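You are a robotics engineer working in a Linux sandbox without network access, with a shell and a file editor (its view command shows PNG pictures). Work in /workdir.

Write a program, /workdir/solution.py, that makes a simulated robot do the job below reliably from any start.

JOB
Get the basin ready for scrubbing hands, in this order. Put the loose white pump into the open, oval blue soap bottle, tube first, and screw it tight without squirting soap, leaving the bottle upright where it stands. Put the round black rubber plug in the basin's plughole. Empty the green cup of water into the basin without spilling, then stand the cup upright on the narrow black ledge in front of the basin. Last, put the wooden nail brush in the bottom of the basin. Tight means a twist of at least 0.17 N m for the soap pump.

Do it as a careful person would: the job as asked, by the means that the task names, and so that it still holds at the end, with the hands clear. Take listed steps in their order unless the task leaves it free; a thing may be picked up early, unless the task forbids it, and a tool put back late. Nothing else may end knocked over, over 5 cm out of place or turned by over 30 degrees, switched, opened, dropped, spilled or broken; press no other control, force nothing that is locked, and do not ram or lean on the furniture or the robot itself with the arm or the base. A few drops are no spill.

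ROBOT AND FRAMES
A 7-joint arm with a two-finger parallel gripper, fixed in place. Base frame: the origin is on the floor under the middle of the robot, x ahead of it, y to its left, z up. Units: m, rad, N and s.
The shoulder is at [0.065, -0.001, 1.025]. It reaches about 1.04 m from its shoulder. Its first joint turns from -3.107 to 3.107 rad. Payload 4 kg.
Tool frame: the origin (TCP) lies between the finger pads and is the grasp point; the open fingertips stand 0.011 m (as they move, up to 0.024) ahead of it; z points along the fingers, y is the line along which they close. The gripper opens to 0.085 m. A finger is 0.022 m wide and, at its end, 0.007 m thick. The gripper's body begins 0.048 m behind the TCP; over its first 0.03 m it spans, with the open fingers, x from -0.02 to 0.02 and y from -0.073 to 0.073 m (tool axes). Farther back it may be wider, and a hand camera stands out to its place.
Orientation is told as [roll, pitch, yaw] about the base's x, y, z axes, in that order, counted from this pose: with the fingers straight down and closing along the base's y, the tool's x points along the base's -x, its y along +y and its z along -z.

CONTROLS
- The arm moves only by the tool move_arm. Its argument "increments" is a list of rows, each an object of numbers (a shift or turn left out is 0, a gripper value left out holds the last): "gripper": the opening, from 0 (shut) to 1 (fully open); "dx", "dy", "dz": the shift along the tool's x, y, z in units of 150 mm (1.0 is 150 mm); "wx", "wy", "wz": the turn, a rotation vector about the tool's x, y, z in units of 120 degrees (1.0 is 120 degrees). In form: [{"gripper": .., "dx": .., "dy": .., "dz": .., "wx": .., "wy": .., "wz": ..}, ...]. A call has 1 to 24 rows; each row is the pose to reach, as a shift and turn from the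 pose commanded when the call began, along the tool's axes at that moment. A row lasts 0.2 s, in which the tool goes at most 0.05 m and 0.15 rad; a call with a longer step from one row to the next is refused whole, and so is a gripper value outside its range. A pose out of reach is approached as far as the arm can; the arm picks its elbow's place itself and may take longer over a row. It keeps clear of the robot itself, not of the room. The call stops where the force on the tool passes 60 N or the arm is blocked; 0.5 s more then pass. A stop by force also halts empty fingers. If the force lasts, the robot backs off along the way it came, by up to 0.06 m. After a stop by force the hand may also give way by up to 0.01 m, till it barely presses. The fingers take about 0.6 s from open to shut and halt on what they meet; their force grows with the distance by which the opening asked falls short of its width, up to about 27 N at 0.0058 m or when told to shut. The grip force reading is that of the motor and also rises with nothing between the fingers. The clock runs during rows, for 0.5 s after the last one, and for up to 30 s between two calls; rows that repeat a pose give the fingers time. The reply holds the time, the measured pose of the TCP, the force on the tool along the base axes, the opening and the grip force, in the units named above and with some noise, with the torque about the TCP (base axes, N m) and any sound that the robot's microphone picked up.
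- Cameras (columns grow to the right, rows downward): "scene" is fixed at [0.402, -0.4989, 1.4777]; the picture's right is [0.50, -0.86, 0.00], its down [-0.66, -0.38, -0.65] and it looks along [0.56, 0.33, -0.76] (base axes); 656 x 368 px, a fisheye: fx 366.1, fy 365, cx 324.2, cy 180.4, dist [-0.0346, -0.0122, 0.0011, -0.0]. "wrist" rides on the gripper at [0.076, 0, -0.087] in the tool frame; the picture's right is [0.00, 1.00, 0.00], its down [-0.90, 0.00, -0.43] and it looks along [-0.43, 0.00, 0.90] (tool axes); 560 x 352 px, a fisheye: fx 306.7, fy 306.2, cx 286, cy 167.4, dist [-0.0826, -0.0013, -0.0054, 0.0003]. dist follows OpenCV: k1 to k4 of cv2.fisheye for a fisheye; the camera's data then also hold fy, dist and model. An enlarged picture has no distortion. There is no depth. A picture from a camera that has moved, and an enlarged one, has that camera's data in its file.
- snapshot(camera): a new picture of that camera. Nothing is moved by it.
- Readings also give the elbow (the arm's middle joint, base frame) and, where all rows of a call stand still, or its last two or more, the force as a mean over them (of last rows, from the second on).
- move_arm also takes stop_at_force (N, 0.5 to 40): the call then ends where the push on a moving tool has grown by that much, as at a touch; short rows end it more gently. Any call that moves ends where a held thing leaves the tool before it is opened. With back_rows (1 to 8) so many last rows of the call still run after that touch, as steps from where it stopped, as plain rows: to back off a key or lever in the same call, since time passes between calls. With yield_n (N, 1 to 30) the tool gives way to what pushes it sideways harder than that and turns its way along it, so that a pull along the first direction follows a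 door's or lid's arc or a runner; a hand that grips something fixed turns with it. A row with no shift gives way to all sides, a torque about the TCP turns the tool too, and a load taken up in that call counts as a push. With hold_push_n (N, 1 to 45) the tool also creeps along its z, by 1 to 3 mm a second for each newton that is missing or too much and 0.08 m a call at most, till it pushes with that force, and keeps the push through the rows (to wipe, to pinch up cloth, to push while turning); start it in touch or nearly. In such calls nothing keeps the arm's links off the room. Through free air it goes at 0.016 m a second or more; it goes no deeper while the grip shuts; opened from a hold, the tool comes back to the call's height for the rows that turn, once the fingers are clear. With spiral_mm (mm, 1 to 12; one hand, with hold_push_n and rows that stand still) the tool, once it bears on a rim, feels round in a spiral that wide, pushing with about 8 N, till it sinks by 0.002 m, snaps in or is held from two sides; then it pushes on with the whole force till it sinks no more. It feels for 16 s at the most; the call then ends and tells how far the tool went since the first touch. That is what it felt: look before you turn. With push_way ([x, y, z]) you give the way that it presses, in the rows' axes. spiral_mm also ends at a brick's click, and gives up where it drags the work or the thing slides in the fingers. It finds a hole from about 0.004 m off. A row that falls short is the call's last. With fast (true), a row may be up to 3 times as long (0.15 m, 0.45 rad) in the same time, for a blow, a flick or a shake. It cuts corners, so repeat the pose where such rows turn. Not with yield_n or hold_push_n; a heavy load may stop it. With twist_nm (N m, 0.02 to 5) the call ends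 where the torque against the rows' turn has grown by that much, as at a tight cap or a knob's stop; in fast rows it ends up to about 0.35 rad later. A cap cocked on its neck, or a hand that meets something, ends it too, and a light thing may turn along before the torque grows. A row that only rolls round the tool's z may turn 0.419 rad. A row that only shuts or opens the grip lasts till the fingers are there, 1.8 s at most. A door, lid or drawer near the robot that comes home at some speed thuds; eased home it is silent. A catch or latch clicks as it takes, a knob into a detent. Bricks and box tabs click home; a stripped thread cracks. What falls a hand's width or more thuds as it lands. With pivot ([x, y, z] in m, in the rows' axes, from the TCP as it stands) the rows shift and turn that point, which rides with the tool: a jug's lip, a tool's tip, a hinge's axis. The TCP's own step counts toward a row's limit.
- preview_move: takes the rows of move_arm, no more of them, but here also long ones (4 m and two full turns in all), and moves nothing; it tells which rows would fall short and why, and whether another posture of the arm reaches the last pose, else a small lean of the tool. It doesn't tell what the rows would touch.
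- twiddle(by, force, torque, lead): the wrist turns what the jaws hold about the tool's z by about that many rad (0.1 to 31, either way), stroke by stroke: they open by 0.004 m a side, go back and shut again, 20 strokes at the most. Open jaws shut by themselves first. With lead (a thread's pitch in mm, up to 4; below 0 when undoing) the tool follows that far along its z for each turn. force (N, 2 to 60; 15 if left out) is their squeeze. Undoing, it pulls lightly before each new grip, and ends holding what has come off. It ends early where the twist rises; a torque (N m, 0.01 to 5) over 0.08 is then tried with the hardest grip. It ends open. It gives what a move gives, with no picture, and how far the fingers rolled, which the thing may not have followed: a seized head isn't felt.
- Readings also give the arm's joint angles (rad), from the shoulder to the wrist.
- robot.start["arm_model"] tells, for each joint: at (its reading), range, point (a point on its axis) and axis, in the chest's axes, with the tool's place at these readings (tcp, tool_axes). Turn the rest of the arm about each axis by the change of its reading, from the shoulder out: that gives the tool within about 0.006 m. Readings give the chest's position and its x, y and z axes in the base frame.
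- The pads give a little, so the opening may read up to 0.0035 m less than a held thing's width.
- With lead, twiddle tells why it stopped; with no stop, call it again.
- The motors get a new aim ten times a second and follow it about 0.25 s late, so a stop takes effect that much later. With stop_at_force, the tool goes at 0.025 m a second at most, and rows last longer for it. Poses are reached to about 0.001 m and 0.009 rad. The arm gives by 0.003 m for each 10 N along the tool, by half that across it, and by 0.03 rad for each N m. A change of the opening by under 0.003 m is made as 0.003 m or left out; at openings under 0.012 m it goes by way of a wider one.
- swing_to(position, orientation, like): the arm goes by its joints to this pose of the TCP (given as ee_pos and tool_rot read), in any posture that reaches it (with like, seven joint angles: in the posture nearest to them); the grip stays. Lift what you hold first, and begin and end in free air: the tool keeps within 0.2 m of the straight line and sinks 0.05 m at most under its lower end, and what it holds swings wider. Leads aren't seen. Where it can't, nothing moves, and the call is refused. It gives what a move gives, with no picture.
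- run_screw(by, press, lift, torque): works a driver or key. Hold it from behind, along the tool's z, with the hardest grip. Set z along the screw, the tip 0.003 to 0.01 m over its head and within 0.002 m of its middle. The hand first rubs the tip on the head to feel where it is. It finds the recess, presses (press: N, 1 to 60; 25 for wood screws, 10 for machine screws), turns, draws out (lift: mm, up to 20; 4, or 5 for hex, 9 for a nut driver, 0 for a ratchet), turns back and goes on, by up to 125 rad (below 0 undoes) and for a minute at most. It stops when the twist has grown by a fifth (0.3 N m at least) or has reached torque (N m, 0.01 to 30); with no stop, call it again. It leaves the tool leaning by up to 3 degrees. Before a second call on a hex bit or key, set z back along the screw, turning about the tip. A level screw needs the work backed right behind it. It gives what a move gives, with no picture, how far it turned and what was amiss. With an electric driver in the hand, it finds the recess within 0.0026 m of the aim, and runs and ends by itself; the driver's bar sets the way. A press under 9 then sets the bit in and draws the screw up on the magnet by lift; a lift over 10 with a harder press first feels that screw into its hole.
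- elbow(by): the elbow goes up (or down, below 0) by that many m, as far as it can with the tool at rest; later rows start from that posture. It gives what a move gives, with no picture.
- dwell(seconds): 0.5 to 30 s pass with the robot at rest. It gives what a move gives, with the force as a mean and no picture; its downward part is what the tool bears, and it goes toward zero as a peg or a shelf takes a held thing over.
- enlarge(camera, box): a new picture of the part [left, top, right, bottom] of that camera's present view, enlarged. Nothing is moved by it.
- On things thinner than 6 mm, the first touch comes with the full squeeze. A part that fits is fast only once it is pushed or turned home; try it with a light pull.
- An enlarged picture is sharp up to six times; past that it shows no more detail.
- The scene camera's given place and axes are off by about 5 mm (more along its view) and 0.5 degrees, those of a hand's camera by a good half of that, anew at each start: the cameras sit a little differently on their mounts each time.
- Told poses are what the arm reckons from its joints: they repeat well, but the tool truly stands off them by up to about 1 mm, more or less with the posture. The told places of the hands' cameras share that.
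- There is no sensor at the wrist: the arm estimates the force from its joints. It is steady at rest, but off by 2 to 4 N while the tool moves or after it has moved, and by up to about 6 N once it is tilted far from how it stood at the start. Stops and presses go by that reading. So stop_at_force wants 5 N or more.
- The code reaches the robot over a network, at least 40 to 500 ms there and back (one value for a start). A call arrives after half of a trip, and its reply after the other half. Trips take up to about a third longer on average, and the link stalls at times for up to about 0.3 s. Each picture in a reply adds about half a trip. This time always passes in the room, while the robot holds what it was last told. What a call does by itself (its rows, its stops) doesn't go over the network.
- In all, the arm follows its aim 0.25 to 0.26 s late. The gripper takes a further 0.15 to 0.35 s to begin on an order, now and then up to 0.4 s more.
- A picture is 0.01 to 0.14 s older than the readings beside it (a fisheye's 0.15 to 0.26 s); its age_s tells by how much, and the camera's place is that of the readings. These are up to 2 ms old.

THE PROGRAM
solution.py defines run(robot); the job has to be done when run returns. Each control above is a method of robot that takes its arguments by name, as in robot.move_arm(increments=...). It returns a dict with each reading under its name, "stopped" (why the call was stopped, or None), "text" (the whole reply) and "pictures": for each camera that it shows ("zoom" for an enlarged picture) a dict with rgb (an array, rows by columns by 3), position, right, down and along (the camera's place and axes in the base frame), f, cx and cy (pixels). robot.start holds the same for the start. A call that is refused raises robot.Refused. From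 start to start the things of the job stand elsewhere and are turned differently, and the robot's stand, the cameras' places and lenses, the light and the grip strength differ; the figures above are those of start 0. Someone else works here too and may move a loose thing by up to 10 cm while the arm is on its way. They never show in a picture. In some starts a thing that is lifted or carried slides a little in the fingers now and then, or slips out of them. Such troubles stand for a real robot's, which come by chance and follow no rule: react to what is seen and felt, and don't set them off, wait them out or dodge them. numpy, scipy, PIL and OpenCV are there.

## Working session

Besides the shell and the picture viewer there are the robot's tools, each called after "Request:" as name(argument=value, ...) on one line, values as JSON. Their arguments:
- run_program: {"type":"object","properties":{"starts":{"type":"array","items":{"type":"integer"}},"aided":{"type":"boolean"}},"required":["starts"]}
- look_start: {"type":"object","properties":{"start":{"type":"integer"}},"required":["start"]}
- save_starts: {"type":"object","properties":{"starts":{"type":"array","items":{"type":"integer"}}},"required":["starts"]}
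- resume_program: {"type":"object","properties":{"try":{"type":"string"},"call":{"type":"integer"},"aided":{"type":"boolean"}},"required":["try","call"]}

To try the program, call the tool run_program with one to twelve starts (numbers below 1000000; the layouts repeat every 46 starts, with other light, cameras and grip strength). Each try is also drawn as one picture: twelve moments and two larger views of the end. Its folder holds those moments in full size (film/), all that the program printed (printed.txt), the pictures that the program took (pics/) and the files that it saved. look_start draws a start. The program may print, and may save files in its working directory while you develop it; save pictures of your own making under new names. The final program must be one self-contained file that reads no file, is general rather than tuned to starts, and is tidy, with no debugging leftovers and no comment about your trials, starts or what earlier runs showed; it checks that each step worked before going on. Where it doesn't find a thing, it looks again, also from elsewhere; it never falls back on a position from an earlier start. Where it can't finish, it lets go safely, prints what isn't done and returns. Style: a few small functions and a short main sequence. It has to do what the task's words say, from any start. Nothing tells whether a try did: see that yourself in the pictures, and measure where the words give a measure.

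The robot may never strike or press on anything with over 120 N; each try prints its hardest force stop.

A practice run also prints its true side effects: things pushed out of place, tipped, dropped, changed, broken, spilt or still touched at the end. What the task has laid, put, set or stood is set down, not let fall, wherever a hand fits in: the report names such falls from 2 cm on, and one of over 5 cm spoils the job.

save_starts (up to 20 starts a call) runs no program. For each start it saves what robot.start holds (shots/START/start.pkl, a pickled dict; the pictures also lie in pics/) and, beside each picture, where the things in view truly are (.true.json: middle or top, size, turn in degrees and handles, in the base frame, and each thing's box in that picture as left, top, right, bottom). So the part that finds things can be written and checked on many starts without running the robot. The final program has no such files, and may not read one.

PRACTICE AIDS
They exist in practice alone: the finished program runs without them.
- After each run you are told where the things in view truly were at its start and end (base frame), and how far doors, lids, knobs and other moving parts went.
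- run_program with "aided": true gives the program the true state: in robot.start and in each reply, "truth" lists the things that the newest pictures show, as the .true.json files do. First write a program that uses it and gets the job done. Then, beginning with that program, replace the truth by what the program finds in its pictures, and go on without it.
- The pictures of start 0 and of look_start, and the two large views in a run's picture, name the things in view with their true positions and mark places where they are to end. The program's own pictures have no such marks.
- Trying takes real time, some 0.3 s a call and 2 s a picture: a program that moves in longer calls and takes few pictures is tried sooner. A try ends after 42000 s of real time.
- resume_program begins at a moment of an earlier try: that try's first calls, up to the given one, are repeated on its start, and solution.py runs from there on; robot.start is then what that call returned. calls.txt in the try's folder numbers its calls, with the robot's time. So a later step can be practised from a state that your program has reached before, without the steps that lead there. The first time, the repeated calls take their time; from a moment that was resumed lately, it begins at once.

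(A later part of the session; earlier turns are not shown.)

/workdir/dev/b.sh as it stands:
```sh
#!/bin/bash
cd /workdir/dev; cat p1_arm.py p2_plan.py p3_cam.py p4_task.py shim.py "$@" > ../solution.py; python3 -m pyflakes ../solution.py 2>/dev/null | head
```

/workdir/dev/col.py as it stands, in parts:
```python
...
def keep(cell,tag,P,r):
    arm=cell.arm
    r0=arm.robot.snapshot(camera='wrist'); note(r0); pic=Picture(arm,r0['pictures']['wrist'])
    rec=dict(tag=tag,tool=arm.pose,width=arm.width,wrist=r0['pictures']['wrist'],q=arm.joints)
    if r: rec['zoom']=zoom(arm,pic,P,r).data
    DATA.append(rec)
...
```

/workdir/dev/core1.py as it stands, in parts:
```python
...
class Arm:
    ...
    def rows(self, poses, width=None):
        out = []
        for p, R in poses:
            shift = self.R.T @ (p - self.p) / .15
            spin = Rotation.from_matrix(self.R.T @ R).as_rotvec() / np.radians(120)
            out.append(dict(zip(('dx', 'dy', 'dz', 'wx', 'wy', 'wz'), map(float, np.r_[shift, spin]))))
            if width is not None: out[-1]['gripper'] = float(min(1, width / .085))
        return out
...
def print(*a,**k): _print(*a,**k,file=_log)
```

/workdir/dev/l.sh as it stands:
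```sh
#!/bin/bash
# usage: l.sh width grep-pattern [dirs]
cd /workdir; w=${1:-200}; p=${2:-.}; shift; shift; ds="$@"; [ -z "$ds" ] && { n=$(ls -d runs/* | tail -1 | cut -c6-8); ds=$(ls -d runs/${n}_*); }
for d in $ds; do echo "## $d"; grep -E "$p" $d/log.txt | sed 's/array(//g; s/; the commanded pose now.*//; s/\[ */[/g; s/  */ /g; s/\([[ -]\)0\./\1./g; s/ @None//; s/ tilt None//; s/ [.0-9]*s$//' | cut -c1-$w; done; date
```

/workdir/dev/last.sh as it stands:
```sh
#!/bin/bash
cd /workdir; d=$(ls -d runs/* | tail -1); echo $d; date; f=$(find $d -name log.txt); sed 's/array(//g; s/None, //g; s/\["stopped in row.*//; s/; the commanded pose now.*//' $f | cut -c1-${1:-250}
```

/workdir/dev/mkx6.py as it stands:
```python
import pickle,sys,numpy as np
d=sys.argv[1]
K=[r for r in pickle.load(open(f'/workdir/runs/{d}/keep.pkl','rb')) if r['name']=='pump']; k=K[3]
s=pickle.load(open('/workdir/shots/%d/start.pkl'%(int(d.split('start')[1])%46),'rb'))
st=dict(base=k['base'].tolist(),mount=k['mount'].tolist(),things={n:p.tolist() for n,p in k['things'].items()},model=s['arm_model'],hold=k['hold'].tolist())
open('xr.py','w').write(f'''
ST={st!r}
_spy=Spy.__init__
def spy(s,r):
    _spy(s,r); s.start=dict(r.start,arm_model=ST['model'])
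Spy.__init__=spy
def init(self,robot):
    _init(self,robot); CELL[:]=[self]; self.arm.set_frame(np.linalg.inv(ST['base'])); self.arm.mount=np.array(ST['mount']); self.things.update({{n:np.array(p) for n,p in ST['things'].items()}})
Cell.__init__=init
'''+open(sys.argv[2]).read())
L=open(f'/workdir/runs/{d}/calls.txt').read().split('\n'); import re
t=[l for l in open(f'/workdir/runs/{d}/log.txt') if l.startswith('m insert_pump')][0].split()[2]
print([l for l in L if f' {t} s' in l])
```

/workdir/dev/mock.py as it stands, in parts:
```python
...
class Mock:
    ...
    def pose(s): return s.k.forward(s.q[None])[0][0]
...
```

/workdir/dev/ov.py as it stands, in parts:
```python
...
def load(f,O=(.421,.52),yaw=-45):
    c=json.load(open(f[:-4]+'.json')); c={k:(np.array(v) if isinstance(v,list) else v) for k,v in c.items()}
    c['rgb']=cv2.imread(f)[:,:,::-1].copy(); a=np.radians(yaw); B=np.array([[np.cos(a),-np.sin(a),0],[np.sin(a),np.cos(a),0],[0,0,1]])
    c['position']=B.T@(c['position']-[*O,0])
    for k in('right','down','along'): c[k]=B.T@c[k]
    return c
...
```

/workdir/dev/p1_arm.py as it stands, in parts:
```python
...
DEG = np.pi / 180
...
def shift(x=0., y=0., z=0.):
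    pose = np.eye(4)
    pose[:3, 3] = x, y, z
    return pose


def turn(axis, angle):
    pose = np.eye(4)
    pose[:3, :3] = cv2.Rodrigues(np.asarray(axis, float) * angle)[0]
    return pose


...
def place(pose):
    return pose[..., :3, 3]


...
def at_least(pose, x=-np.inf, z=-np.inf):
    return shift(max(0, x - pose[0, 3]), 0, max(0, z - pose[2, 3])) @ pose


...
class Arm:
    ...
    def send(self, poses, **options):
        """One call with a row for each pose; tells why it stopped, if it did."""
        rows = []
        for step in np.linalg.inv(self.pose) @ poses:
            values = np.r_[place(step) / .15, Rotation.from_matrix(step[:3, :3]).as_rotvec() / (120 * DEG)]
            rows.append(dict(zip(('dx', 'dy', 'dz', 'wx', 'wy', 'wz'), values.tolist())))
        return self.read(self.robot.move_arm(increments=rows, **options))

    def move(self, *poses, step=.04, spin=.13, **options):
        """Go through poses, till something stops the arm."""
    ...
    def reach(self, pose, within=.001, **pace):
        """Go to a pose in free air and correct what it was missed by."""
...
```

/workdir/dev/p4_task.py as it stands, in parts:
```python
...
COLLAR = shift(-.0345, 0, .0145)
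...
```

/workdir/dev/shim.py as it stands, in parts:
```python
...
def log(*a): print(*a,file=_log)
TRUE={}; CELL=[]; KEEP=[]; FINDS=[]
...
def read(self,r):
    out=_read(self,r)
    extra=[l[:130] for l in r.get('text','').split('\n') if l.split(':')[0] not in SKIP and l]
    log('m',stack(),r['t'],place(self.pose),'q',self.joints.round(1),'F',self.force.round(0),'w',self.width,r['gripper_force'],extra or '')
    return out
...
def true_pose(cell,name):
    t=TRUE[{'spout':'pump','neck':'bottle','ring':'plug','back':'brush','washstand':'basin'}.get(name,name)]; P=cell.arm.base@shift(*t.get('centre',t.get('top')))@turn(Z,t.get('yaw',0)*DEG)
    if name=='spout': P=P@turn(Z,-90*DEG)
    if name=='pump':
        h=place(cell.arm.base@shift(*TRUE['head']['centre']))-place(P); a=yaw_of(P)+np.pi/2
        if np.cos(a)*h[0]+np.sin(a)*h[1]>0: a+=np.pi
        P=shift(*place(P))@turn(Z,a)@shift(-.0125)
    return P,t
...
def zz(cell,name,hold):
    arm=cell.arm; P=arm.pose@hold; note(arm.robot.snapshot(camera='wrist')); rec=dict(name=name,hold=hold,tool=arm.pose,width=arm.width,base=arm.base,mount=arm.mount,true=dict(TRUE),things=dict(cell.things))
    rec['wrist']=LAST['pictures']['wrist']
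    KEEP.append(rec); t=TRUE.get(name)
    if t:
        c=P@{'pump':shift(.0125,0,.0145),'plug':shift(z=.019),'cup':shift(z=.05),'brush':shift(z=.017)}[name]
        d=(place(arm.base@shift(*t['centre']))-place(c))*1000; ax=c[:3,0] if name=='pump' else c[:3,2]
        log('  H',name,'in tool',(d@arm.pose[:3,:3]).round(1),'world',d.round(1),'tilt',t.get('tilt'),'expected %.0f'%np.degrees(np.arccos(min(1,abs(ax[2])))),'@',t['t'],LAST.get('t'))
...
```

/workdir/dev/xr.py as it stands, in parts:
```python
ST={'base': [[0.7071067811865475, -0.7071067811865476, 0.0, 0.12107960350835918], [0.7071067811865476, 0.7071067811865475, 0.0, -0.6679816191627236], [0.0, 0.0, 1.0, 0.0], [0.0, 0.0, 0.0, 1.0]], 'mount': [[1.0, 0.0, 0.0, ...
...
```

```bash
cd /workdir/dev && ./l.sh 130 '^m (touch|insert_pump|feel|reach<insert)|  H| neck ' runs/052_start223 | tail -14 | sed 's/\["stopped in/STOP/'; ./l.sh 150 '^m (touch|insert_pump|feel|reach<insert|.*let_go)|  H| neck |!!' runs/052_start217 | sed 's/\["stopped in/STOP/; s/: the force.*//; s/ q \[[^]]*\]//' | awk 'NR<30 || NR>66'
```

```text
 H pump in tool [-1.9 1.1 -1. ] world [2.4 .3 -.5] tilt 90 expected 90 @ None None
m reach<insert_pump 104.7 [.1079 -.246 .8 ] q [.2 .8 -.1 1.8 -.9 .9 2.4] F [-1. -1. -3.] w .0275 34.7 
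m reach<insert_pump 107.0 [.1088 -.2465 .9999] q [.3 .5 -. 1.6 -.7 1.3 2. ] F [-1. -3. 1.] w .0275 34.4 
 H pump in tool [-3.2 .3 -.3] world [1.2 1.4 2.6] tilt 0 expected 0 @ None None
m reach<insert_pump 117.7 [.006 -.2598 1.0095] q [1.4 .4 -. 1.9 1. 1.1 1. ] F [-. -2. -2.] w .0275 34.5 
 H pump in tool [-2.2 .3 -.6] world [.6 .8 2.1] tilt 1 expected 0 @ None None
m insert_pump 123.9 [.0026 -.2556 .8925] q [1.5 .6 . 2. 1.2 .9 .6] F [1. -2. -1.] w .0275 34.8 
 H pump in tool [-3.1 .9 -1.1] world [.3 1.5 3.1] tilt 1 expected 0 @ None None
m touch<insert_pump 126.7 [.0023 -.2561 .888 ] q [1.5 .6 . 2. 1.2 .9 .6] F [. -3. -1.] w .0275 34.7 STOP row 6: the force 
m touch<insert_pump 128.4 [.002 -.2561 .8876] q [1.5 .6 . 2. 1.2 .9 .6] F [-1. -2. -1.] w .0275 34.7 STOP row 4: the force
m feel_for<insert_pump 129.8 [.0044 -.2567 .8903] q [1.5 .6 . 2. 1.2 .9 .6] F [. -2. -2.] w .0275 34.7 
m touch<feel_for<insert_pump 133.3 [.004 -.2585 .8711] q [1.5 .7 . 2. 1.3 .9 .6] F [-2. -2. .] w .0275 34.3 STOP row 13: t
m touch<feel_for<insert_pump 135.1 [.004 -.258 .8711] q [1.5 .7 . 2. 1.3 .9 .6] F [-2. -3. .] w .0275 34.1 STOP row 3: the
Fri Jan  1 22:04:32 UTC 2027
## runs/052_start217
 f look_at<locate<locate_bott neck 1.20 [.0137 -.2501] 0 off 12.6 err [.9 -1. ] 0 z .805 tilt 0
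 f look_at<locate<locate_bott neck 1.09 [.0137 -.2501] 0 off .0 err [.9 -1. ] 0 z .805 tilt 0
 H pump in tool [-.1 -.6 .5] world [-.4 -.5 -.5] tilt 90 expected 90 @ None None
m reach<insert_pump 88.8 [.1064 -.2459 .8017] F [-3. . -4.] w .0275 41.6 
m reach<insert_pump 90.8 [.1065 -.2457 1.002 ] F [-3. -1. -1.] w .0275 41.5 
!! refused swing_to it found no way there; nothing moved {'position': [.226, .358, 1.04 ]), 'orientation': [.002, -1.047, 2.185]), 'like': [.412, .325
 H pump in tool [3.1 -.7 -4.6] world [5.6 -.3 -.4] tilt 3 expected 0 @ None None
!! the pump has slid too far in the fingers slide<insert_pump
!! refused swing_to it found no way there; nothing moved {'position': [.299, .279, 1.04 ]), 'orientation': [.005, .524, -1.124]), 'like': [.47 , .119,
m grip<let_go<free_hand 126.7 [.1057 -.2459 .7703] F [-2. 1. -1.] w .0475 .1 
m let_go<free_hand 128.6 [.1208 -.2503 .8968] F [-3. . -1.] w .0475 .1 
 f look_at<locate<locate_bott neck 1.20 [.0135 -.2501] 0 off 12.4 err [.7 -1. ] 0 z .805 tilt 0
 f look_at<locate<locate_bott neck 1.07 [.0137 -.2501] 0 off .2 err [.9 -1. ] 0 z .805 tilt 0
 H pump in tool [2. .2 1.7] world [-2.3 1.1 -.5] tilt 90 expected 90 @ None None
m reach<insert_pump 161.8 [.107 -.2481 .8008] F [-2. . -1.] w .0275 42.0 
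m reach<insert_pump 163.8 [.1077 -.2488 1.001 ] F [-2. -1. -1.] w .0275 41.8 
 H pump in tool [2.9 -1.4 2.3] world [-.3 1.5 -3.7] tilt 1 expected 0 @ None None
m reach<insert_pump 172.0 [.0254 -.2503 1.0078] F [-3. -. -1.] w .0275 42.1 
 H pump in tool [2.3 -1.2 2. ] world [-.3 1.2 -3. ] tilt 1 expected 0 @ None None
m insert_pump 177.7 [.0244 -.2551 .8913] F [-2. -1. .] w .0275 42.4 
 H pump in tool [2.6 -.8 2.3] world [-.5 .9 -3.4] tilt 1 expected 0 @ None None
m touch<insert_pump 179.8 [.0246 -.2549 .8873] F [-3. -. -.] w .0275 41.8 STOP row 6
m touch<insert_pump 181.3 [.0247 -.2544 .8874] F [-3. -. 1.] w .0275 42.0 STOP row 4
m feel_for<insert_pump 182.4 [.0257 -.253 .8887] F [-2. -. -2.] w .0275 42.9 
m touch<feel_for<insert_pump 184.2 [.0245 -.2522 .8843] F [-4. . -1.] w .0275 41.6 STOP row 5
m touch<feel_for<insert_pump 185.7 [.0247 -.2525 .8844] F [-4. -1. .] w .0275 42.2 STOP row 4
m feel_for<insert_pump 191.2 [.0252 -.2536 .8845] F [-1. . 4.] w .0275 41.9 
m feel_for<insert_pump 196.7 [.0238 -.2525 .8844] F [-3. . 5.] w .0275 41.6 
m feel_for<insert_pump 321.7 [.0245 -.2514 .8843] F [-2. -1. 6.] w .0275 42.1 
m feel_for<insert_pump 322.8 [.0249 -.2542 .8844] F [-4. . 1.] w .0275 42.1 
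m touch<feel_for<insert_pump 324.2 [.0252 -.2541 .8843] F [-3. -1. -1.] w .0275 41.4 STOP row 3
m feel_for<insert_pump 329.7 [.0262 -.2529 .8846] F [-1. -1. 5.] w .0275 41.9 
m feel_for<insert_pump 335.2 [.0263 -.2536 .8841] F [-2. -1. 8.] w .0275 41.6 
m feel_for<insert_pump 336.3 [.0255 -.2504 .8851] F [-4. -1. 3.] w .0275 41.3 
m touch<feel_for<insert_pump 337.7 [.0249 -.2505 .8842] F [-3. -. -1.] w .0275 41.7 STOP row 4
m feel_for<insert_pump 343.2 [.0246 -.2479 .8846] F [-3. -1. 1.] w .0275 41.7 
m feel_for<insert_pump 348.7 [.0254 -.2498 .8843] F [-4. 1. 3.] w .0275 41.5 
!! refused swing_to it found no way there; nothing moved {'position': [.298, .276, 1.04 ]), 'orientation': [-. , .522, -1.127]), 'like': [.464, .117, 
m grip<let_go<free_hand 373.7 [.1081 -.2476 .7705] F [-3. -. -3.] w .0475 .1 
m let_go<free_hand 375.6 [.1229 -.2529 .8965] F [-2. -2. -2.] w .0475 .0 
 f look_at<locate<locate_bott neck 1.19 [.0139 -.2511] 0 off 13.0 err [.5 -1.3] 0 z .805 tilt 0
 f look_at<locate<locate_bott neck 1.05 [.0142 -.2511] 0 off .2 err [.7 -1.3] 0 z .805 tilt 0
 H pump in tool [2.2 .9 1.8] world [-2.3 1.8 -.5] tilt 90 expected 90 @ None None
m reach<insert_pump 409.6 [.107 -.2473 .8017] F [-4. . -1.] w .0275 41.6 
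m reach<insert_pump 411.6 [.1077 -.2479 1.0016] F [-3. . -1.] w .0275 41.9 
 H pump in tool [3.6 .3 -4.2] world [5.3 -1.2 -1. ] tilt 4 expected 0 @ None None
m reach<insert_pump 419.8 [.025 -.2503 1.004 ] F [-4. -. -1.] w .0275 41.8 
 H pump in tool [3. .1 1.2] world [.3 -.1 -3.3] tilt 0 expected 0 @ None None
m insert_pump 425.5 [.0244 -.2561 .8866] F [-4. 1. 1.] w .0275 41.2 
 H pump in tool [3.3 1.5 2. ] world [-.6 -1.5 -3.9] tilt 0 expected 0 @ None None
m touch<insert_pump 427.3 [.0242 -.2564 .8861] F [-3. . -1.] w .0275 41.8 STOP row 4
m feel_for<insert_pump 428.4 [.0245 -.2537 .8873] F [-4. . -2.] w .0275 41.5 
m touch<feel_for<insert_pump 430.5 [.0244 -.2534 .8801] F [-2. . -.] w .0275 41.6 STOP row 7
m touch<feel_for<insert_pump 431.9 [.0243 -.2534 .8801] F [-2. . -1.] w .0275 41.9 STOP row 4
m grip<let_go<insert_pump 433.2 [.0243 -.2534 .8801] F [-3. . -1.] w .0505 .1 
m let_go<insert_pump 434.9 [.0775 -.2628 .9672] F [-3. 1. -.] w .0505 .1 
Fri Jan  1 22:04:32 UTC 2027
```

```bash
cd /workdir/dev && cat > x6.py <<'E'
def exp(cell):
    arm=cell.arm; hold=np.array(ST['hold']); seat=shift(z=-.008)@arm.pose; C=place(cell.things['neck'])
    for yaw in (0,5,10,15,20,30):
      rim=shift(*C)@turn(Z,-yaw*DEG)@shift(*-C)@seat; arm.reach(shift(z=.003)@rim,step=.005,spin=.05); rows=[]
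      for j in range(-2,3):
        s=''
        for i in range(-2,3):
            p=shift(i*.0005,j*.0005)@rim
            arm.send([at_least(arm.pose,z=rim[2,3]+.001),shift(z=.001)@p,shift(z=.001)@p])
            arm.send([shift(z=z)@p for z in (-.001,-.003,-.0045,-.0045)])
            s+='#' if arm.pose[2,3]-rim[2,3]<-.0038 and arm.force[2]<3 else '.'
        rows.append(s)
      arm.send([shift(z=.003)@arm.pose,shift(z=.008)@arm.pose]); zz(cell,'pump',hold)
      log('T',yaw,' '.join(rows),place(true_pose(cell,'bottle')[0]),TRUE['pump']['tilt'],TRUE['pump']['yaw']-TRUE['bottle']['yaw'])
STEPS=[(exp,[],'exp')]
def attempt(cell,step,loose): step(cell); return False
E
python3 mkx6.py 045_start220 x6.py && ./b.sh xr.py; python3 - <<'E'
import pickle,glob
for f in sorted(glob.glob('/workdir/runs/0[345]*/keep.pkl')):
    K=pickle.load(open(f,'rb')); o=[]
    for i,k in enumerate(K):
        if k['name']=='slide' and len(K)>i+2 and K[i+2]['name']=='pump' and K[i+2]['tool'][2,3]<.9 and K[i+2]['tool'][2,3]>.85:
            t=K[i+2]['true']; o.append(round(t['pump']['yaw']-t['bottle']['yaw'])%360)
    if o:
        L=open(f[:-8]+'log.txt').read().split('\n'); n=sum(l.startswith('m feel_for<insert') and 'stopped' in l for l in L)
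        print(f[14:-9].replace('start',''),o,n,end='; ')
E
```

```text
['53 95.5 s move_arm', '54 95.5 s snapshot']
032_201 [183, 184] 0; 032_203 [61] 0; 032_205 [61] 0; 032_206 [62] 0; 032_207 [61] 0; 032_208 [59] 0; 032_209 [62] 0; 032_210 [62] 0; 032_211 [61] 0; 034_200 [61] 0; 034_201 [181] 0; 034_205 [61] 0; 034_212 [72] 0; 034_213 [60] 0; 034_214 [71] 0; 034_215 [69] 0; 034_216 [61] 0; 034_217 [72] 0; 034_218 [62] 0; 037_200 [61] 31; 037_201 [181] 4; 037_212 [211] 1; 037_213 [62] 8; 037_217 [191] 4; 037_218 [212] 4; 045_217 [192, 191] 67; 045_218 [211] 1; 045_219 [172, 173] 32; 045_220 [211] 1; 045_221 [191] 21; 045_222 [211] 6; 052_205 [211] 0; 052_216 [211] 0; 052_217 [191, 195] 0; 052_219 [172] 0; 052_221 [191] 0; 052_223 [60] 0; 052_224 [210] 0; 052_225 [211] 0; 
```

Request:
resume_program(try="045_start220", call=53, aided=true)

```text
start 220: the program ran to its end; ended at 487 s after 320 calls; force stops 0; side effects: soap bottle/cap is still touched; picture: runs/053_start220/film.png
truly, at the start (base frame, m): blue soap bottle middle [0.254, 0.335, 0.805], turned -51.0 degrees; rubber basin plug middle [0.378, 0.181, 0.763], turned 159.0 degrees; plughole top [0.419, 0.514, 0.772], turned -45.0 degrees; plastic cup middle [0.41, 0.006, 0.794], turned 26.0 degrees; white basin middle [0.421, 0.521, 0.808], turned -45.0 degrees; basin ledge top [0.249, 0.348, 0.744], turned -45.0 degrees; nail brush middle [0.149, 0.428, 0.761], turned 117.0 degrees; basin top [0.421, 0.521, 0.78], turned -45.0 degrees; spare pump head middle [0.688, -0.092, 0.895], slid to -0.0 (shut 0.0, open 0.011)
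truly, at the end (base frame, m): blue soap bottle middle [0.254, 0.336, 0.82], turned -73.0 degrees; rubber basin plug middle [0.378, 0.181, 0.763], turned 159.0 degrees; plughole top [0.419, 0.514, 0.772], turned -45.0 degrees; plastic cup middle [0.41, 0.006, 0.794], turned 26.0 degrees; white basin middle [0.421, 0.521, 0.808], turned -45.0 degrees; nail brush middle [0.149, 0.428, 0.761], turned 117.0 degrees; basin top [0.421, 0.521, 0.78], turned -45.0 degrees; soap pump middle [0.254, 0.336, 0.832], turned 130.0 degrees; soap pump head middle [0.26, 0.342, 0.914], slid to -0.0 (shut 0.0, open 0.011); tap knob middle [0.497, 0.591, 1.034], turned to 0.0 degrees (shut 0.0, open 90.0)
truly, parts that move: spare pump head slides from 0 (shut) to 11 (open) mm: -0 at the start, -0 to -0 on the way, -0 at the end; soap pump head slides from 0 (shut) to 11 (open) mm: -0 at the start, -0 to -0 on the way, -0 at the end; tap knob turns from 0 (shut) to 90 (open) degrees: 0 at the start, 0 to 0 on the way, 0 at the end
Not done: exp
```

```bash
cd /workdir/dev && ./l.sh 260 '^T|FAIL|Error'; ./l.sh 200 '^m exp' | sed -n 2,14p | sed 's/ q \[[^]]*\]//'
```

```text
## runs/053_start220
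T 0 ..... ..... ....# ..... ..... [.0144 -.2483 .805 ] 0 211.0
T 5 ..... ...#. ..... ..... ...#. [.013 -.2483 .805 ] 2 208.0
T 10 ..... ..... ##### #.### ####. [.013 -.2483 .82 ] 1 203.0
T 15 ##### ##### ##### ##### ##### [.0137 -.2461 .819 ] 1 203.0
T 20 .#### ##### ####. ##### ##### [.0137 -.2461 .819 ] 1 203.0
T 30 ##### ##### ##### ##### ##### [.013 -.2468 .82 ] 0 203.0
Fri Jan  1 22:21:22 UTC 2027
m exp 97.6 [.0235 -.2478 .8846] F [. -1. -1.] w .0276 21.6 
m exp 98.9 [.0228 -.248 .8818] F [-. 2. 6.] w .0276 22.0 
m exp 100.1 [.0242 -.2482 .8818] F [1. . -1.] w .0276 22.2 
m exp 101.5 [.0242 -.2482 .8817] F [1. -1. 6.] w .0276 21.8 
m exp 102.6 [.0242 -.248 .8819] F [. . -1.] w .0276 22.2 
m exp 104.0 [.0242 -.2482 .8817] F [2. -1. 6.] w .0276 21.7 
m exp 105.1 [.0242 -.2482 .8818] F [. . -2.] w .0276 21.6 
m exp 106.5 [.0247 -.2481 .8818] F [1. . 3.] w .0276 21.9 
m exp 107.6 [.0247 -.2481 .8818] F [1. 1. -2.] w .0276 22.3 
m exp 109.0 [.0256 -.2478 .8818] F [1. . 4.] w .0276 21.7 
m exp 110.2 [.0234 -.247 .8819] F [1. 1. -1.] w .0276 22.2 
m exp 111.5 [.0234 -.2477 .8819] F [-. 1. 4.] w .0276 22.2 
m exp 112.7 [.0236 -.2477 .8818] F [-. 1. -1.] w .0276 21.6 
```

```bash
cd /workdir/dev && cat > x6.py <<'E'
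def exp(cell):
    arm=cell.arm; hold=np.array(ST['hold']); seat=shift(z=-.008)@arm.pose; C=place(cell.things['neck'])
    for yaw in (0,-7,-14,-21):
      rim=shift(*C)@turn(Z,-yaw*DEG)@shift(*-C)@seat; arm.reach(shift(z=.003)@rim,step=.005,spin=.05); hits=[]; miss=[]
      for j in range(-2,3):
        for i in range(-2,4):
            p=shift(i*.0005,j*.0005)@rim
            arm.send([at_least(arm.pose,z=rim[2,3]+.002),shift(z=.002)@p,shift(z=.002)@p])
            st=arm.move(shift(z=-.0052)@p,step=.001,stop_at_force=6)
            (miss if st and arm.pose[2,3]-rim[2,3]>-.003 else hits).append(((place(arm.pose)-place(rim))[:2]*1000).round(1).tolist())
      arm.send([shift(z=.005)@arm.pose,shift(z=.010)@arm.pose]); zz(cell,'pump',hold)
      log('T',yaw,len(hits),hits,place(true_pose(cell,'bottle')[0]),TRUE['pump']['tilt'],TRUE['pump']['yaw']-TRUE['bottle']['yaw'])
STEPS=[(exp,[],'exp')]
def attempt(cell,step,loose): step(cell); return False
E
python3 mkx6.py 045_start220 x6.py && ./b.sh xr.py
```

```text
['53 95.5 s move_arm', '54 95.5 s snapshot']
```

Request:
resume_program(try="045_start220", call=53, aided=true)

```text
start 220: the program ran to its end; ended at 488 s after 252 calls; force stops 0; side effects: soap bottle/cap is still touched; picture: runs/054_start220/film.png
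truly, at the start (base frame, m): blue soap bottle middle [0.254, 0.335, 0.805], turned -51.0 degrees; rubber basin plug middle [0.378, 0.181, 0.763], turned 159.0 degrees; plughole top [0.419, 0.514, 0.772], turned -45.0 degrees; plastic cup middle [0.41, 0.006, 0.794], turned 26.0 degrees; white basin middle [0.421, 0.521, 0.808], turned -45.0 degrees; basin ledge top [0.249, 0.348, 0.744], turned -45.0 degrees; nail brush middle [0.149, 0.428, 0.761], turned 117.0 degrees; basin top [0.421, 0.521, 0.78], turned -45.0 degrees; spare pump head middle [0.688, -0.092, 0.895], slid to -0.0 (shut 0.0, open 0.011)
truly, at the end (base frame, m): blue soap bottle middle [0.254, 0.335, 0.805], turned -51.0 degrees; rubber basin plug middle [0.378, 0.181, 0.763], turned 159.0 degrees; plastic cup middle [0.41, 0.006, 0.794], turned 26.0 degrees; white basin middle [0.421, 0.521, 0.808], turned -45.0 degrees; basin ledge top [0.249, 0.348, 0.744], turned -45.0 degrees; nail brush middle [0.149, 0.428, 0.761], turned 117.0 degrees; soap pump middle [0.254, 0.334, 0.839], turned -179.0 degrees; soap pump head middle [0.254, 0.342, 0.921], slid to -0.0 (shut 0.0, open 0.011); tap knob middle [0.497, 0.591, 1.034], turned to 0.0 degrees (shut 0.0, open 90.0)
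truly, parts that move: spare pump head slides from 0 (shut) to 11 (open) mm: -0 at the start, -0 to -0 on the way, -0 at the end; soap pump head slides from 0 (shut) to 11 (open) mm: -0 at the start, -0 to -0 on the way, -0 at the end; tap knob turns from 0 (shut) to 90 (open) degrees: 0 at the start, 0 to 0 on the way, 0 at the end
Not done: exp
```

```bash
cd /workdir/dev && ./l.sh 360 '^T|FAIL|Error'
```

```text
## runs/054_start220
T 0 8 [[1.2, .5], [.8, .1], [1.7, .6], [1.4, .4], [.1, .8], [.4, 1.3], [1.6, 1.1], [1.6, 1.1]] [.0137 -.2475 .805 ] 0 211.0
T -7 30 [[-.9, -1.2], [-.4, -1.1], [-.1, -.9], [.8, -1.1], [.9, -1.0], [1.8, -.9], [-1.1, -.7], [-.6, -.2], [-.3, -.4], [.7, -.9], [1.0, -.4], [1.3, -.4], [-1.4, .3], [-.4, .5], [-.1, -.1], [-.1, -.3], [1.3, -.0], [1.5, -.2], [-1.3, .7], [-.6, .6], [.3, .6], [.5, .3], [.7, 1.2], [1.1, .8], [-.6, 1.1], [-.4, .7], [-.2, .7], [.6, 1.7], [1.0, .6], [1.6, 1.1]] [
T -14 16 [[-1.2, -1.0], [-1.5, -.5], [1.4, .0], [-.3, -.3], [-.3, .4], [1.1, .0], [-1.0, .5], [-.8, 1.1], [-.2, .2], [.9, 1.6], [.9, .4], [1.2, .4], [-1.3, 1.6], [-.8, .7], [1.2, .9], [1.1, 1.4]] [.0137 -.2475 .805 ] 1 225.0
T -21 0 [] [.0137 -.2475 .805 ] 0 -128.0
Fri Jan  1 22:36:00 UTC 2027
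```

```bash
cd /workdir/dev && cat > x6.py <<'E'
def exp(cell):
    arm=cell.arm; hold=np.array(ST['hold']); seat=shift(.0011,.0007,-.008)@arm.pose; C=place(seat@hold@COLLAR)
    for yaw in range(-24,40,4):
      rim=shift(*C)@turn(Z,yaw*DEG)@shift(*-C)@seat; arm.reach(shift(z=.005)@rim,step=.005,spin=.05); s=''
      for i,j in ((0,0),(1,0),(0,1),(-1,0),(0,-1)):
            p=shift(i*.0009,j*.0009)@rim
            arm.send([shift(z=.005)@p]*2)
            st=arm.move(shift(z=-.0048)@p,step=.0015,stop_at_force=6); z=arm.pose[2,3]-rim[2,3]; s+=' %.1f%s'%(z*1000,'s' if st else '#')
            arm.send([at_least(arm.pose,z=rim[2,3]+.005)])
      zz(cell,'pump',hold)
      log('T',yaw,s,place(true_pose(cell,'bottle')[0]),TRUE['pump']['tilt'],(TRUE['pump']['yaw']-TRUE['bottle']['yaw'])%360)
STEPS=[(exp,[],'exp')]
def attempt(cell,step,loose): step(cell); return False
E
python3 mkx6.py 045_start220 x6.py && ./b.sh xr.py
```

```text
['53 95.5 s move_arm', '54 95.5 s snapshot']
```

Request:
resume_program(try="045_start220", call=53, aided=true)

```text
start 220: the program ran to its end; ended at 411 s after 272 calls; force stops 0; side effects: soap bottle/cap is still touched; picture: runs/055_start220/film.png
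truly, at the start (base frame, m): blue soap bottle middle [0.254, 0.335, 0.805], turned -51.0 degrees; rubber basin plug middle [0.378, 0.181, 0.763], turned 159.0 degrees; plughole top [0.419, 0.514, 0.772], turned -45.0 degrees; plastic cup middle [0.41, 0.006, 0.794], turned 26.0 degrees; white basin middle [0.421, 0.521, 0.808], turned -45.0 degrees; basin ledge top [0.249, 0.348, 0.744], turned -45.0 degrees; nail brush middle [0.149, 0.428, 0.761], turned 117.0 degrees; basin top [0.421, 0.521, 0.78], turned -45.0 degrees; spare pump head middle [0.688, -0.092, 0.895], slid to -0.0 (shut 0.0, open 0.011)
truly, at the end (base frame, m): blue soap bottle middle [0.254, 0.335, 0.805], turned -51.0 degrees; rubber basin plug middle [0.378, 0.181, 0.763], turned 159.0 degrees; plughole top [0.419, 0.514, 0.772], turned -45.0 degrees; plastic cup middle [0.41, 0.006, 0.794], turned 26.0 degrees; white basin middle [0.421, 0.521, 0.808], turned -45.0 degrees; nail brush middle [0.149, 0.428, 0.761], turned 117.0 degrees; soap pump middle [0.253, 0.333, 0.838], turned -164.0 degrees; soap pump head middle [0.25, 0.341, 0.92], slid to -0.0 (shut 0.0, open 0.011)
truly, parts that move: spare pump head slides from 0 (shut) to 11 (open) mm: -0 at the start, -0 to -0 on the way, -0 at the end; soap pump head slides from 0 (shut) to 11 (open) mm: -0 at the start, -0 to -0 on the way, -0 at the end; tap knob turns from 0 (shut) to 90 (open) degrees: 0 at the start, 0 to 0 on the way, 0 at the end
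Not done: exp
```

```bash
cd /workdir/dev && ./l.sh 360 '^T|FAIL|Error'
```

```text
## runs/055_start220
T -24 -1.5s -1.9s -1.8s -5.6# -4.0# [.0137 -.2475 .805 ] 0 187.0
T -20 -5.1# -1.8s -2.4s -2.4# -2.4# [.0137 -.2475 .805 ] 0 191.0
T -16 -2.6# -2.4# -4.7# -2.5s -2.6s [.0137 -.2475 .805 ] 0 195.0
T -12 -4.6# -2.6# -2.5s -2.4s -4.2# [.0137 -.2475 .805 ] 0 199.0
T -8 -4.4# -2.4s -2.8s -2.7s -5.6# [.0137 -.2475 .805 ] 0 203.0
T -4 -4.3# -2.9# -4.8# -2.8s -4.6# [.0137 -.2475 .805 ] 0 207.0
T 0 -5.2# -3.3# -4.7# -4.7# -4.1# [.0137 -.2475 .805 ] 0 211.0
T 4 -3.9# -3.8# -3.8# -5.6# -5.3# [.0137 -.2475 .805 ] 0 215.0
T 8 -4.2# -3.7# -4.7# -4.7# -4.1# [.0137 -.2475 .805 ] 0 219.0
T 12 -5.4# -3.9# -4.0# -4.0# -4.0# [.0137 -.2475 .805 ] 0 223.0
T 16 -4.2# -4.3# -4.6# -4.2# -4.2# [.0137 -.2475 .805 ] 0 227.0
T 20 -2.9s -.8s -1.0s -1.0s -3.2# [.0137 -.2475 .805 ] 0 231.0
T 24 1.1s .9s 1.6s -.5s .0s [.0137 -.2475 .805 ] 0 235.0
T 28 1.5s .2s 1.0s .5s .3s [.0137 -.2475 .805 ] 0 239.0
T 32 .3s -1.0s .3s .7s 1.1s [.0137 -.2475 .805 ] 0 243.0
T 36 -5.3# -4.8# -4.5# -5.2# -4.7# [.0137 -.2475 .805 ] 0 247.0
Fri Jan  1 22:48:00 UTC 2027
```

```bash
cd /workdir/dev && ./l.sh 360 '  H' | sed 's/expected.*//; s/H pump in tool//' | paste - - | cut -c1-200; ./l.sh 200 '^m exp' | sed 's/\["stopped in/STOP/; s/: the force.*//; s/ q \[[^]]*\]//; s/m exp//' | sed -n '155,200p' | paste - - - | cut -c1-220
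```

```text
## runs/055_start220	  [-.9 -.2 .2] world [-.7 .4 .5] tilt 0 
  [-.6 -.7 -.2] world [-.1 .7 .6] tilt 0 	  [-.7 .1 -1. ] world [.3 -.2 1.2] tilt 0 
  [-1.6 -.1 -.6] world [-.6 .2 1.6] tilt 0 	  [-1.1 -. -.9] world [-.1 . 1.4] tilt 0 
  [-1.7 . -1.3] world [-. -.1 2.1] tilt 0 	  [-1.5 -. -1.8] world [.4 .1 2.3] tilt 0 
  [-1.5 -.8 -1.5] world [-. .8 2.1] tilt 0 	  [-2.5 -.2 -2.1] world [-. .2 3.3] tilt 0 
  [-2.8 -.3 -1.5] world [-.7 . 3.1] tilt 0 	  [-3.3 -. -2.9] world [. .1 4.4] tilt 0 
  [-3.3 -.4 -2.5] world [-.4 .3 4.2] tilt 0 	  [-3.6 -.1 -3. ] world [-.1 . 4.7] tilt 0 
  [-3.3 -.2 -3.4] world [.2 .4 4.7] tilt 0 	  [-4. -.3 -3.4] world [-.2 .3 5.3] tilt 0 
  [-4.3 .5 -3.5] world [.3 -.4 5.5] tilt 0 	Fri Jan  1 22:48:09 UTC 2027
 301.9 [.0249 -.2431 .8881] F [-2. 1. -1.] w .0276 21.7 	 303.8 [.0251 -.2436 .8793] F [-1. . -1.] w .0276 21.9 	 304.6 [.0252 -.2441 .8884] F [-2. 1. -2.] w .0276 21.2 
 305.5 [.0247 -.2419 .8884] F [-2. 1. -1.] w .0276 22.4 	 307.6 [.0241 -.2423 .879 ] F [-1. . -1.] w .0276 22.0 	 308.4 [.024 -.2427 .8892] F [-1. -1. -.] w .0276 21.7 
 309.4 [.0237 -.2426 .8877] F [-1. -1. .] w .0276 21.5 	 311.2 [.0232 -.2429 .8794] F [. -2. .] w .0276 21.4 	 311.9 [.0231 -.2435 .8883] F [-1. -. -1.] w .0276 21.3 
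 312.9 [.0243 -.2442 .8883] F [-1. -. -1.] w .0276 22.2 	 314.9 [.0245 -.2442 .8794] F [-. -1. -1.] w .0276 21.8 	 315.6 [.0246 -.2446 .8885] F [-. . -1.] w .0276 21.8 
 317.6 [.0242 -.2421 .8892] F [. 1. -2.] w .0276 21.5 	 319.9 [.0241 -.2428 .8807] F [-. 1. -2.] w .0276 21.8 STOP row 7	 320.6 [.0243 -.2416 .8885] F [-. . -2.] w .0276 22.4 
 321.6 [.0251 -.2433 .8886] F [-1. 1. -2.] w .0276 22.2 	 323.4 [.0245 -.2431 .8828] F [-2. . 2.] w .0276 22.1 STOP row 6	 324.2 [.0247 -.243 .8884] F [-1. 1. -.] w .0276 22.1 
 325.1 [.0243 -.2412 .8887] F [-2. 1. -1.] w .0276 22.2 	 327.0 [.024 -.2422 .8826] F [-1. . -1.] w .0276 21.6 STOP row 6	 327.7 [.0237 -.2415 .8888] F [-1. . -1.] w .0276 21.9 
 328.7 [.0229 -.2427 .8888] F [-1. . -1.] w .0276 22.0 	 330.4 [.0235 -.2425 .8826] F [-1. . .] w .0276 21.8 STOP row 6	 331.2 [.0236 -.2429 .8888] F [-. . -1.] w .0276 21.5 
 332.1 [.0237 -.2439 .8885] F [-1. . -.] w .0276 21.6 	 334.1 [.0239 -.2432 .8804] F [-2. -3. 4.] w .0276 21.5 	 334.9 [.0241 -.2434 .8867] F [-2. -1. -2.] w .0276 22.3 
 336.9 [.0239 -.2415 .8899] F [-1. -. -2.] w .0276 21.5 	 338.6 [.0237 -.2417 .8847] F [-2. . -1.] w .0276 21.8 STOP row 6	 339.4 [.0239 -.2415 .8882] F [-2. -. -1.] w .0276 22.4 
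 340.3 [.0239 -.2426 .8894] F [-2. -. -1.] w .0276 22.0 	 342.1 [.0244 -.2418 .8845] F [-1. -. -.] w .0276 21.5 STOP row 6	 342.9 [.0243 -.2417 .8887] F [-2. -1. -1.] w .0276 21.6 
 343.8 [.0237 -.2408 .8885] F [-2. -1. -1.] w .0276 21.8 	 345.4 [.0238 -.2415 .8852] F [-3. -. .] w .0276 21.3 STOP row 5	 346.1 [.024 -.2416 .8889] F [-2. -1. -.] w .0276 22.0 
 347.1 [.0227 -.2417 .8888] F [-2. -. -1.] w .0276 22.1 	 349.1 [.0226 -.2415 .8831] F [-1. -1. 2.] w .0276 21.3 STOP row 7	 349.9 [.0229 -.2415 .8884] F [-2. -. -2.] w .0276 21.2 
 350.9 [.0232 -.2434 .8886] F [-2. -. -2.] w .0276 21.0 	 352.8 [.0228 -.2422 .8836] F [-2. 1. 1.] w .0276 22.2 STOP row 7	 353.6 [.0233 -.2426 .8882] F [-3. 1. -2.] w .0276 22.0 
 355.6 [.0231 -.242 .8887] F [-2. . -2.] w .0276 21.4 	 357.1 [.023 -.2419 .8851] F [-3. . -.] w .0276 22.0 STOP row 5	 357.8 [.0244 -.2415 .8888] F [-1. 1. -2.] w .0276 22.4 
 358.8 [.023 -.242 .8886] F [-1. 1. -2.] w .0276 21.5 		
```

```bash
cd /workdir/dev && python3 - <<'E'
import pickle,numpy as np,cv2
ims=[]
for d,i in (('045_start220',4),('045_start221',4),('052_start223',4),('046_start220',0),('048_start220',3),('052_start225',4)):
    k=pickle.load(open(f'../runs/{d}/keep.pkl','rb'))[i]; r=k['wrist']['rgb'][40:260,176:396]
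    ims.append(cv2.resize((255*(r/255.)**.6).astype(np.uint8),(400,400),interpolation=cv2.INTER_CUBIC))
cv2.imwrite('v.png',np.vstack([np.hstack(ims[:3]),np.hstack(ims[3:])])[...,::-1])
E
```

```text
(no output)
```

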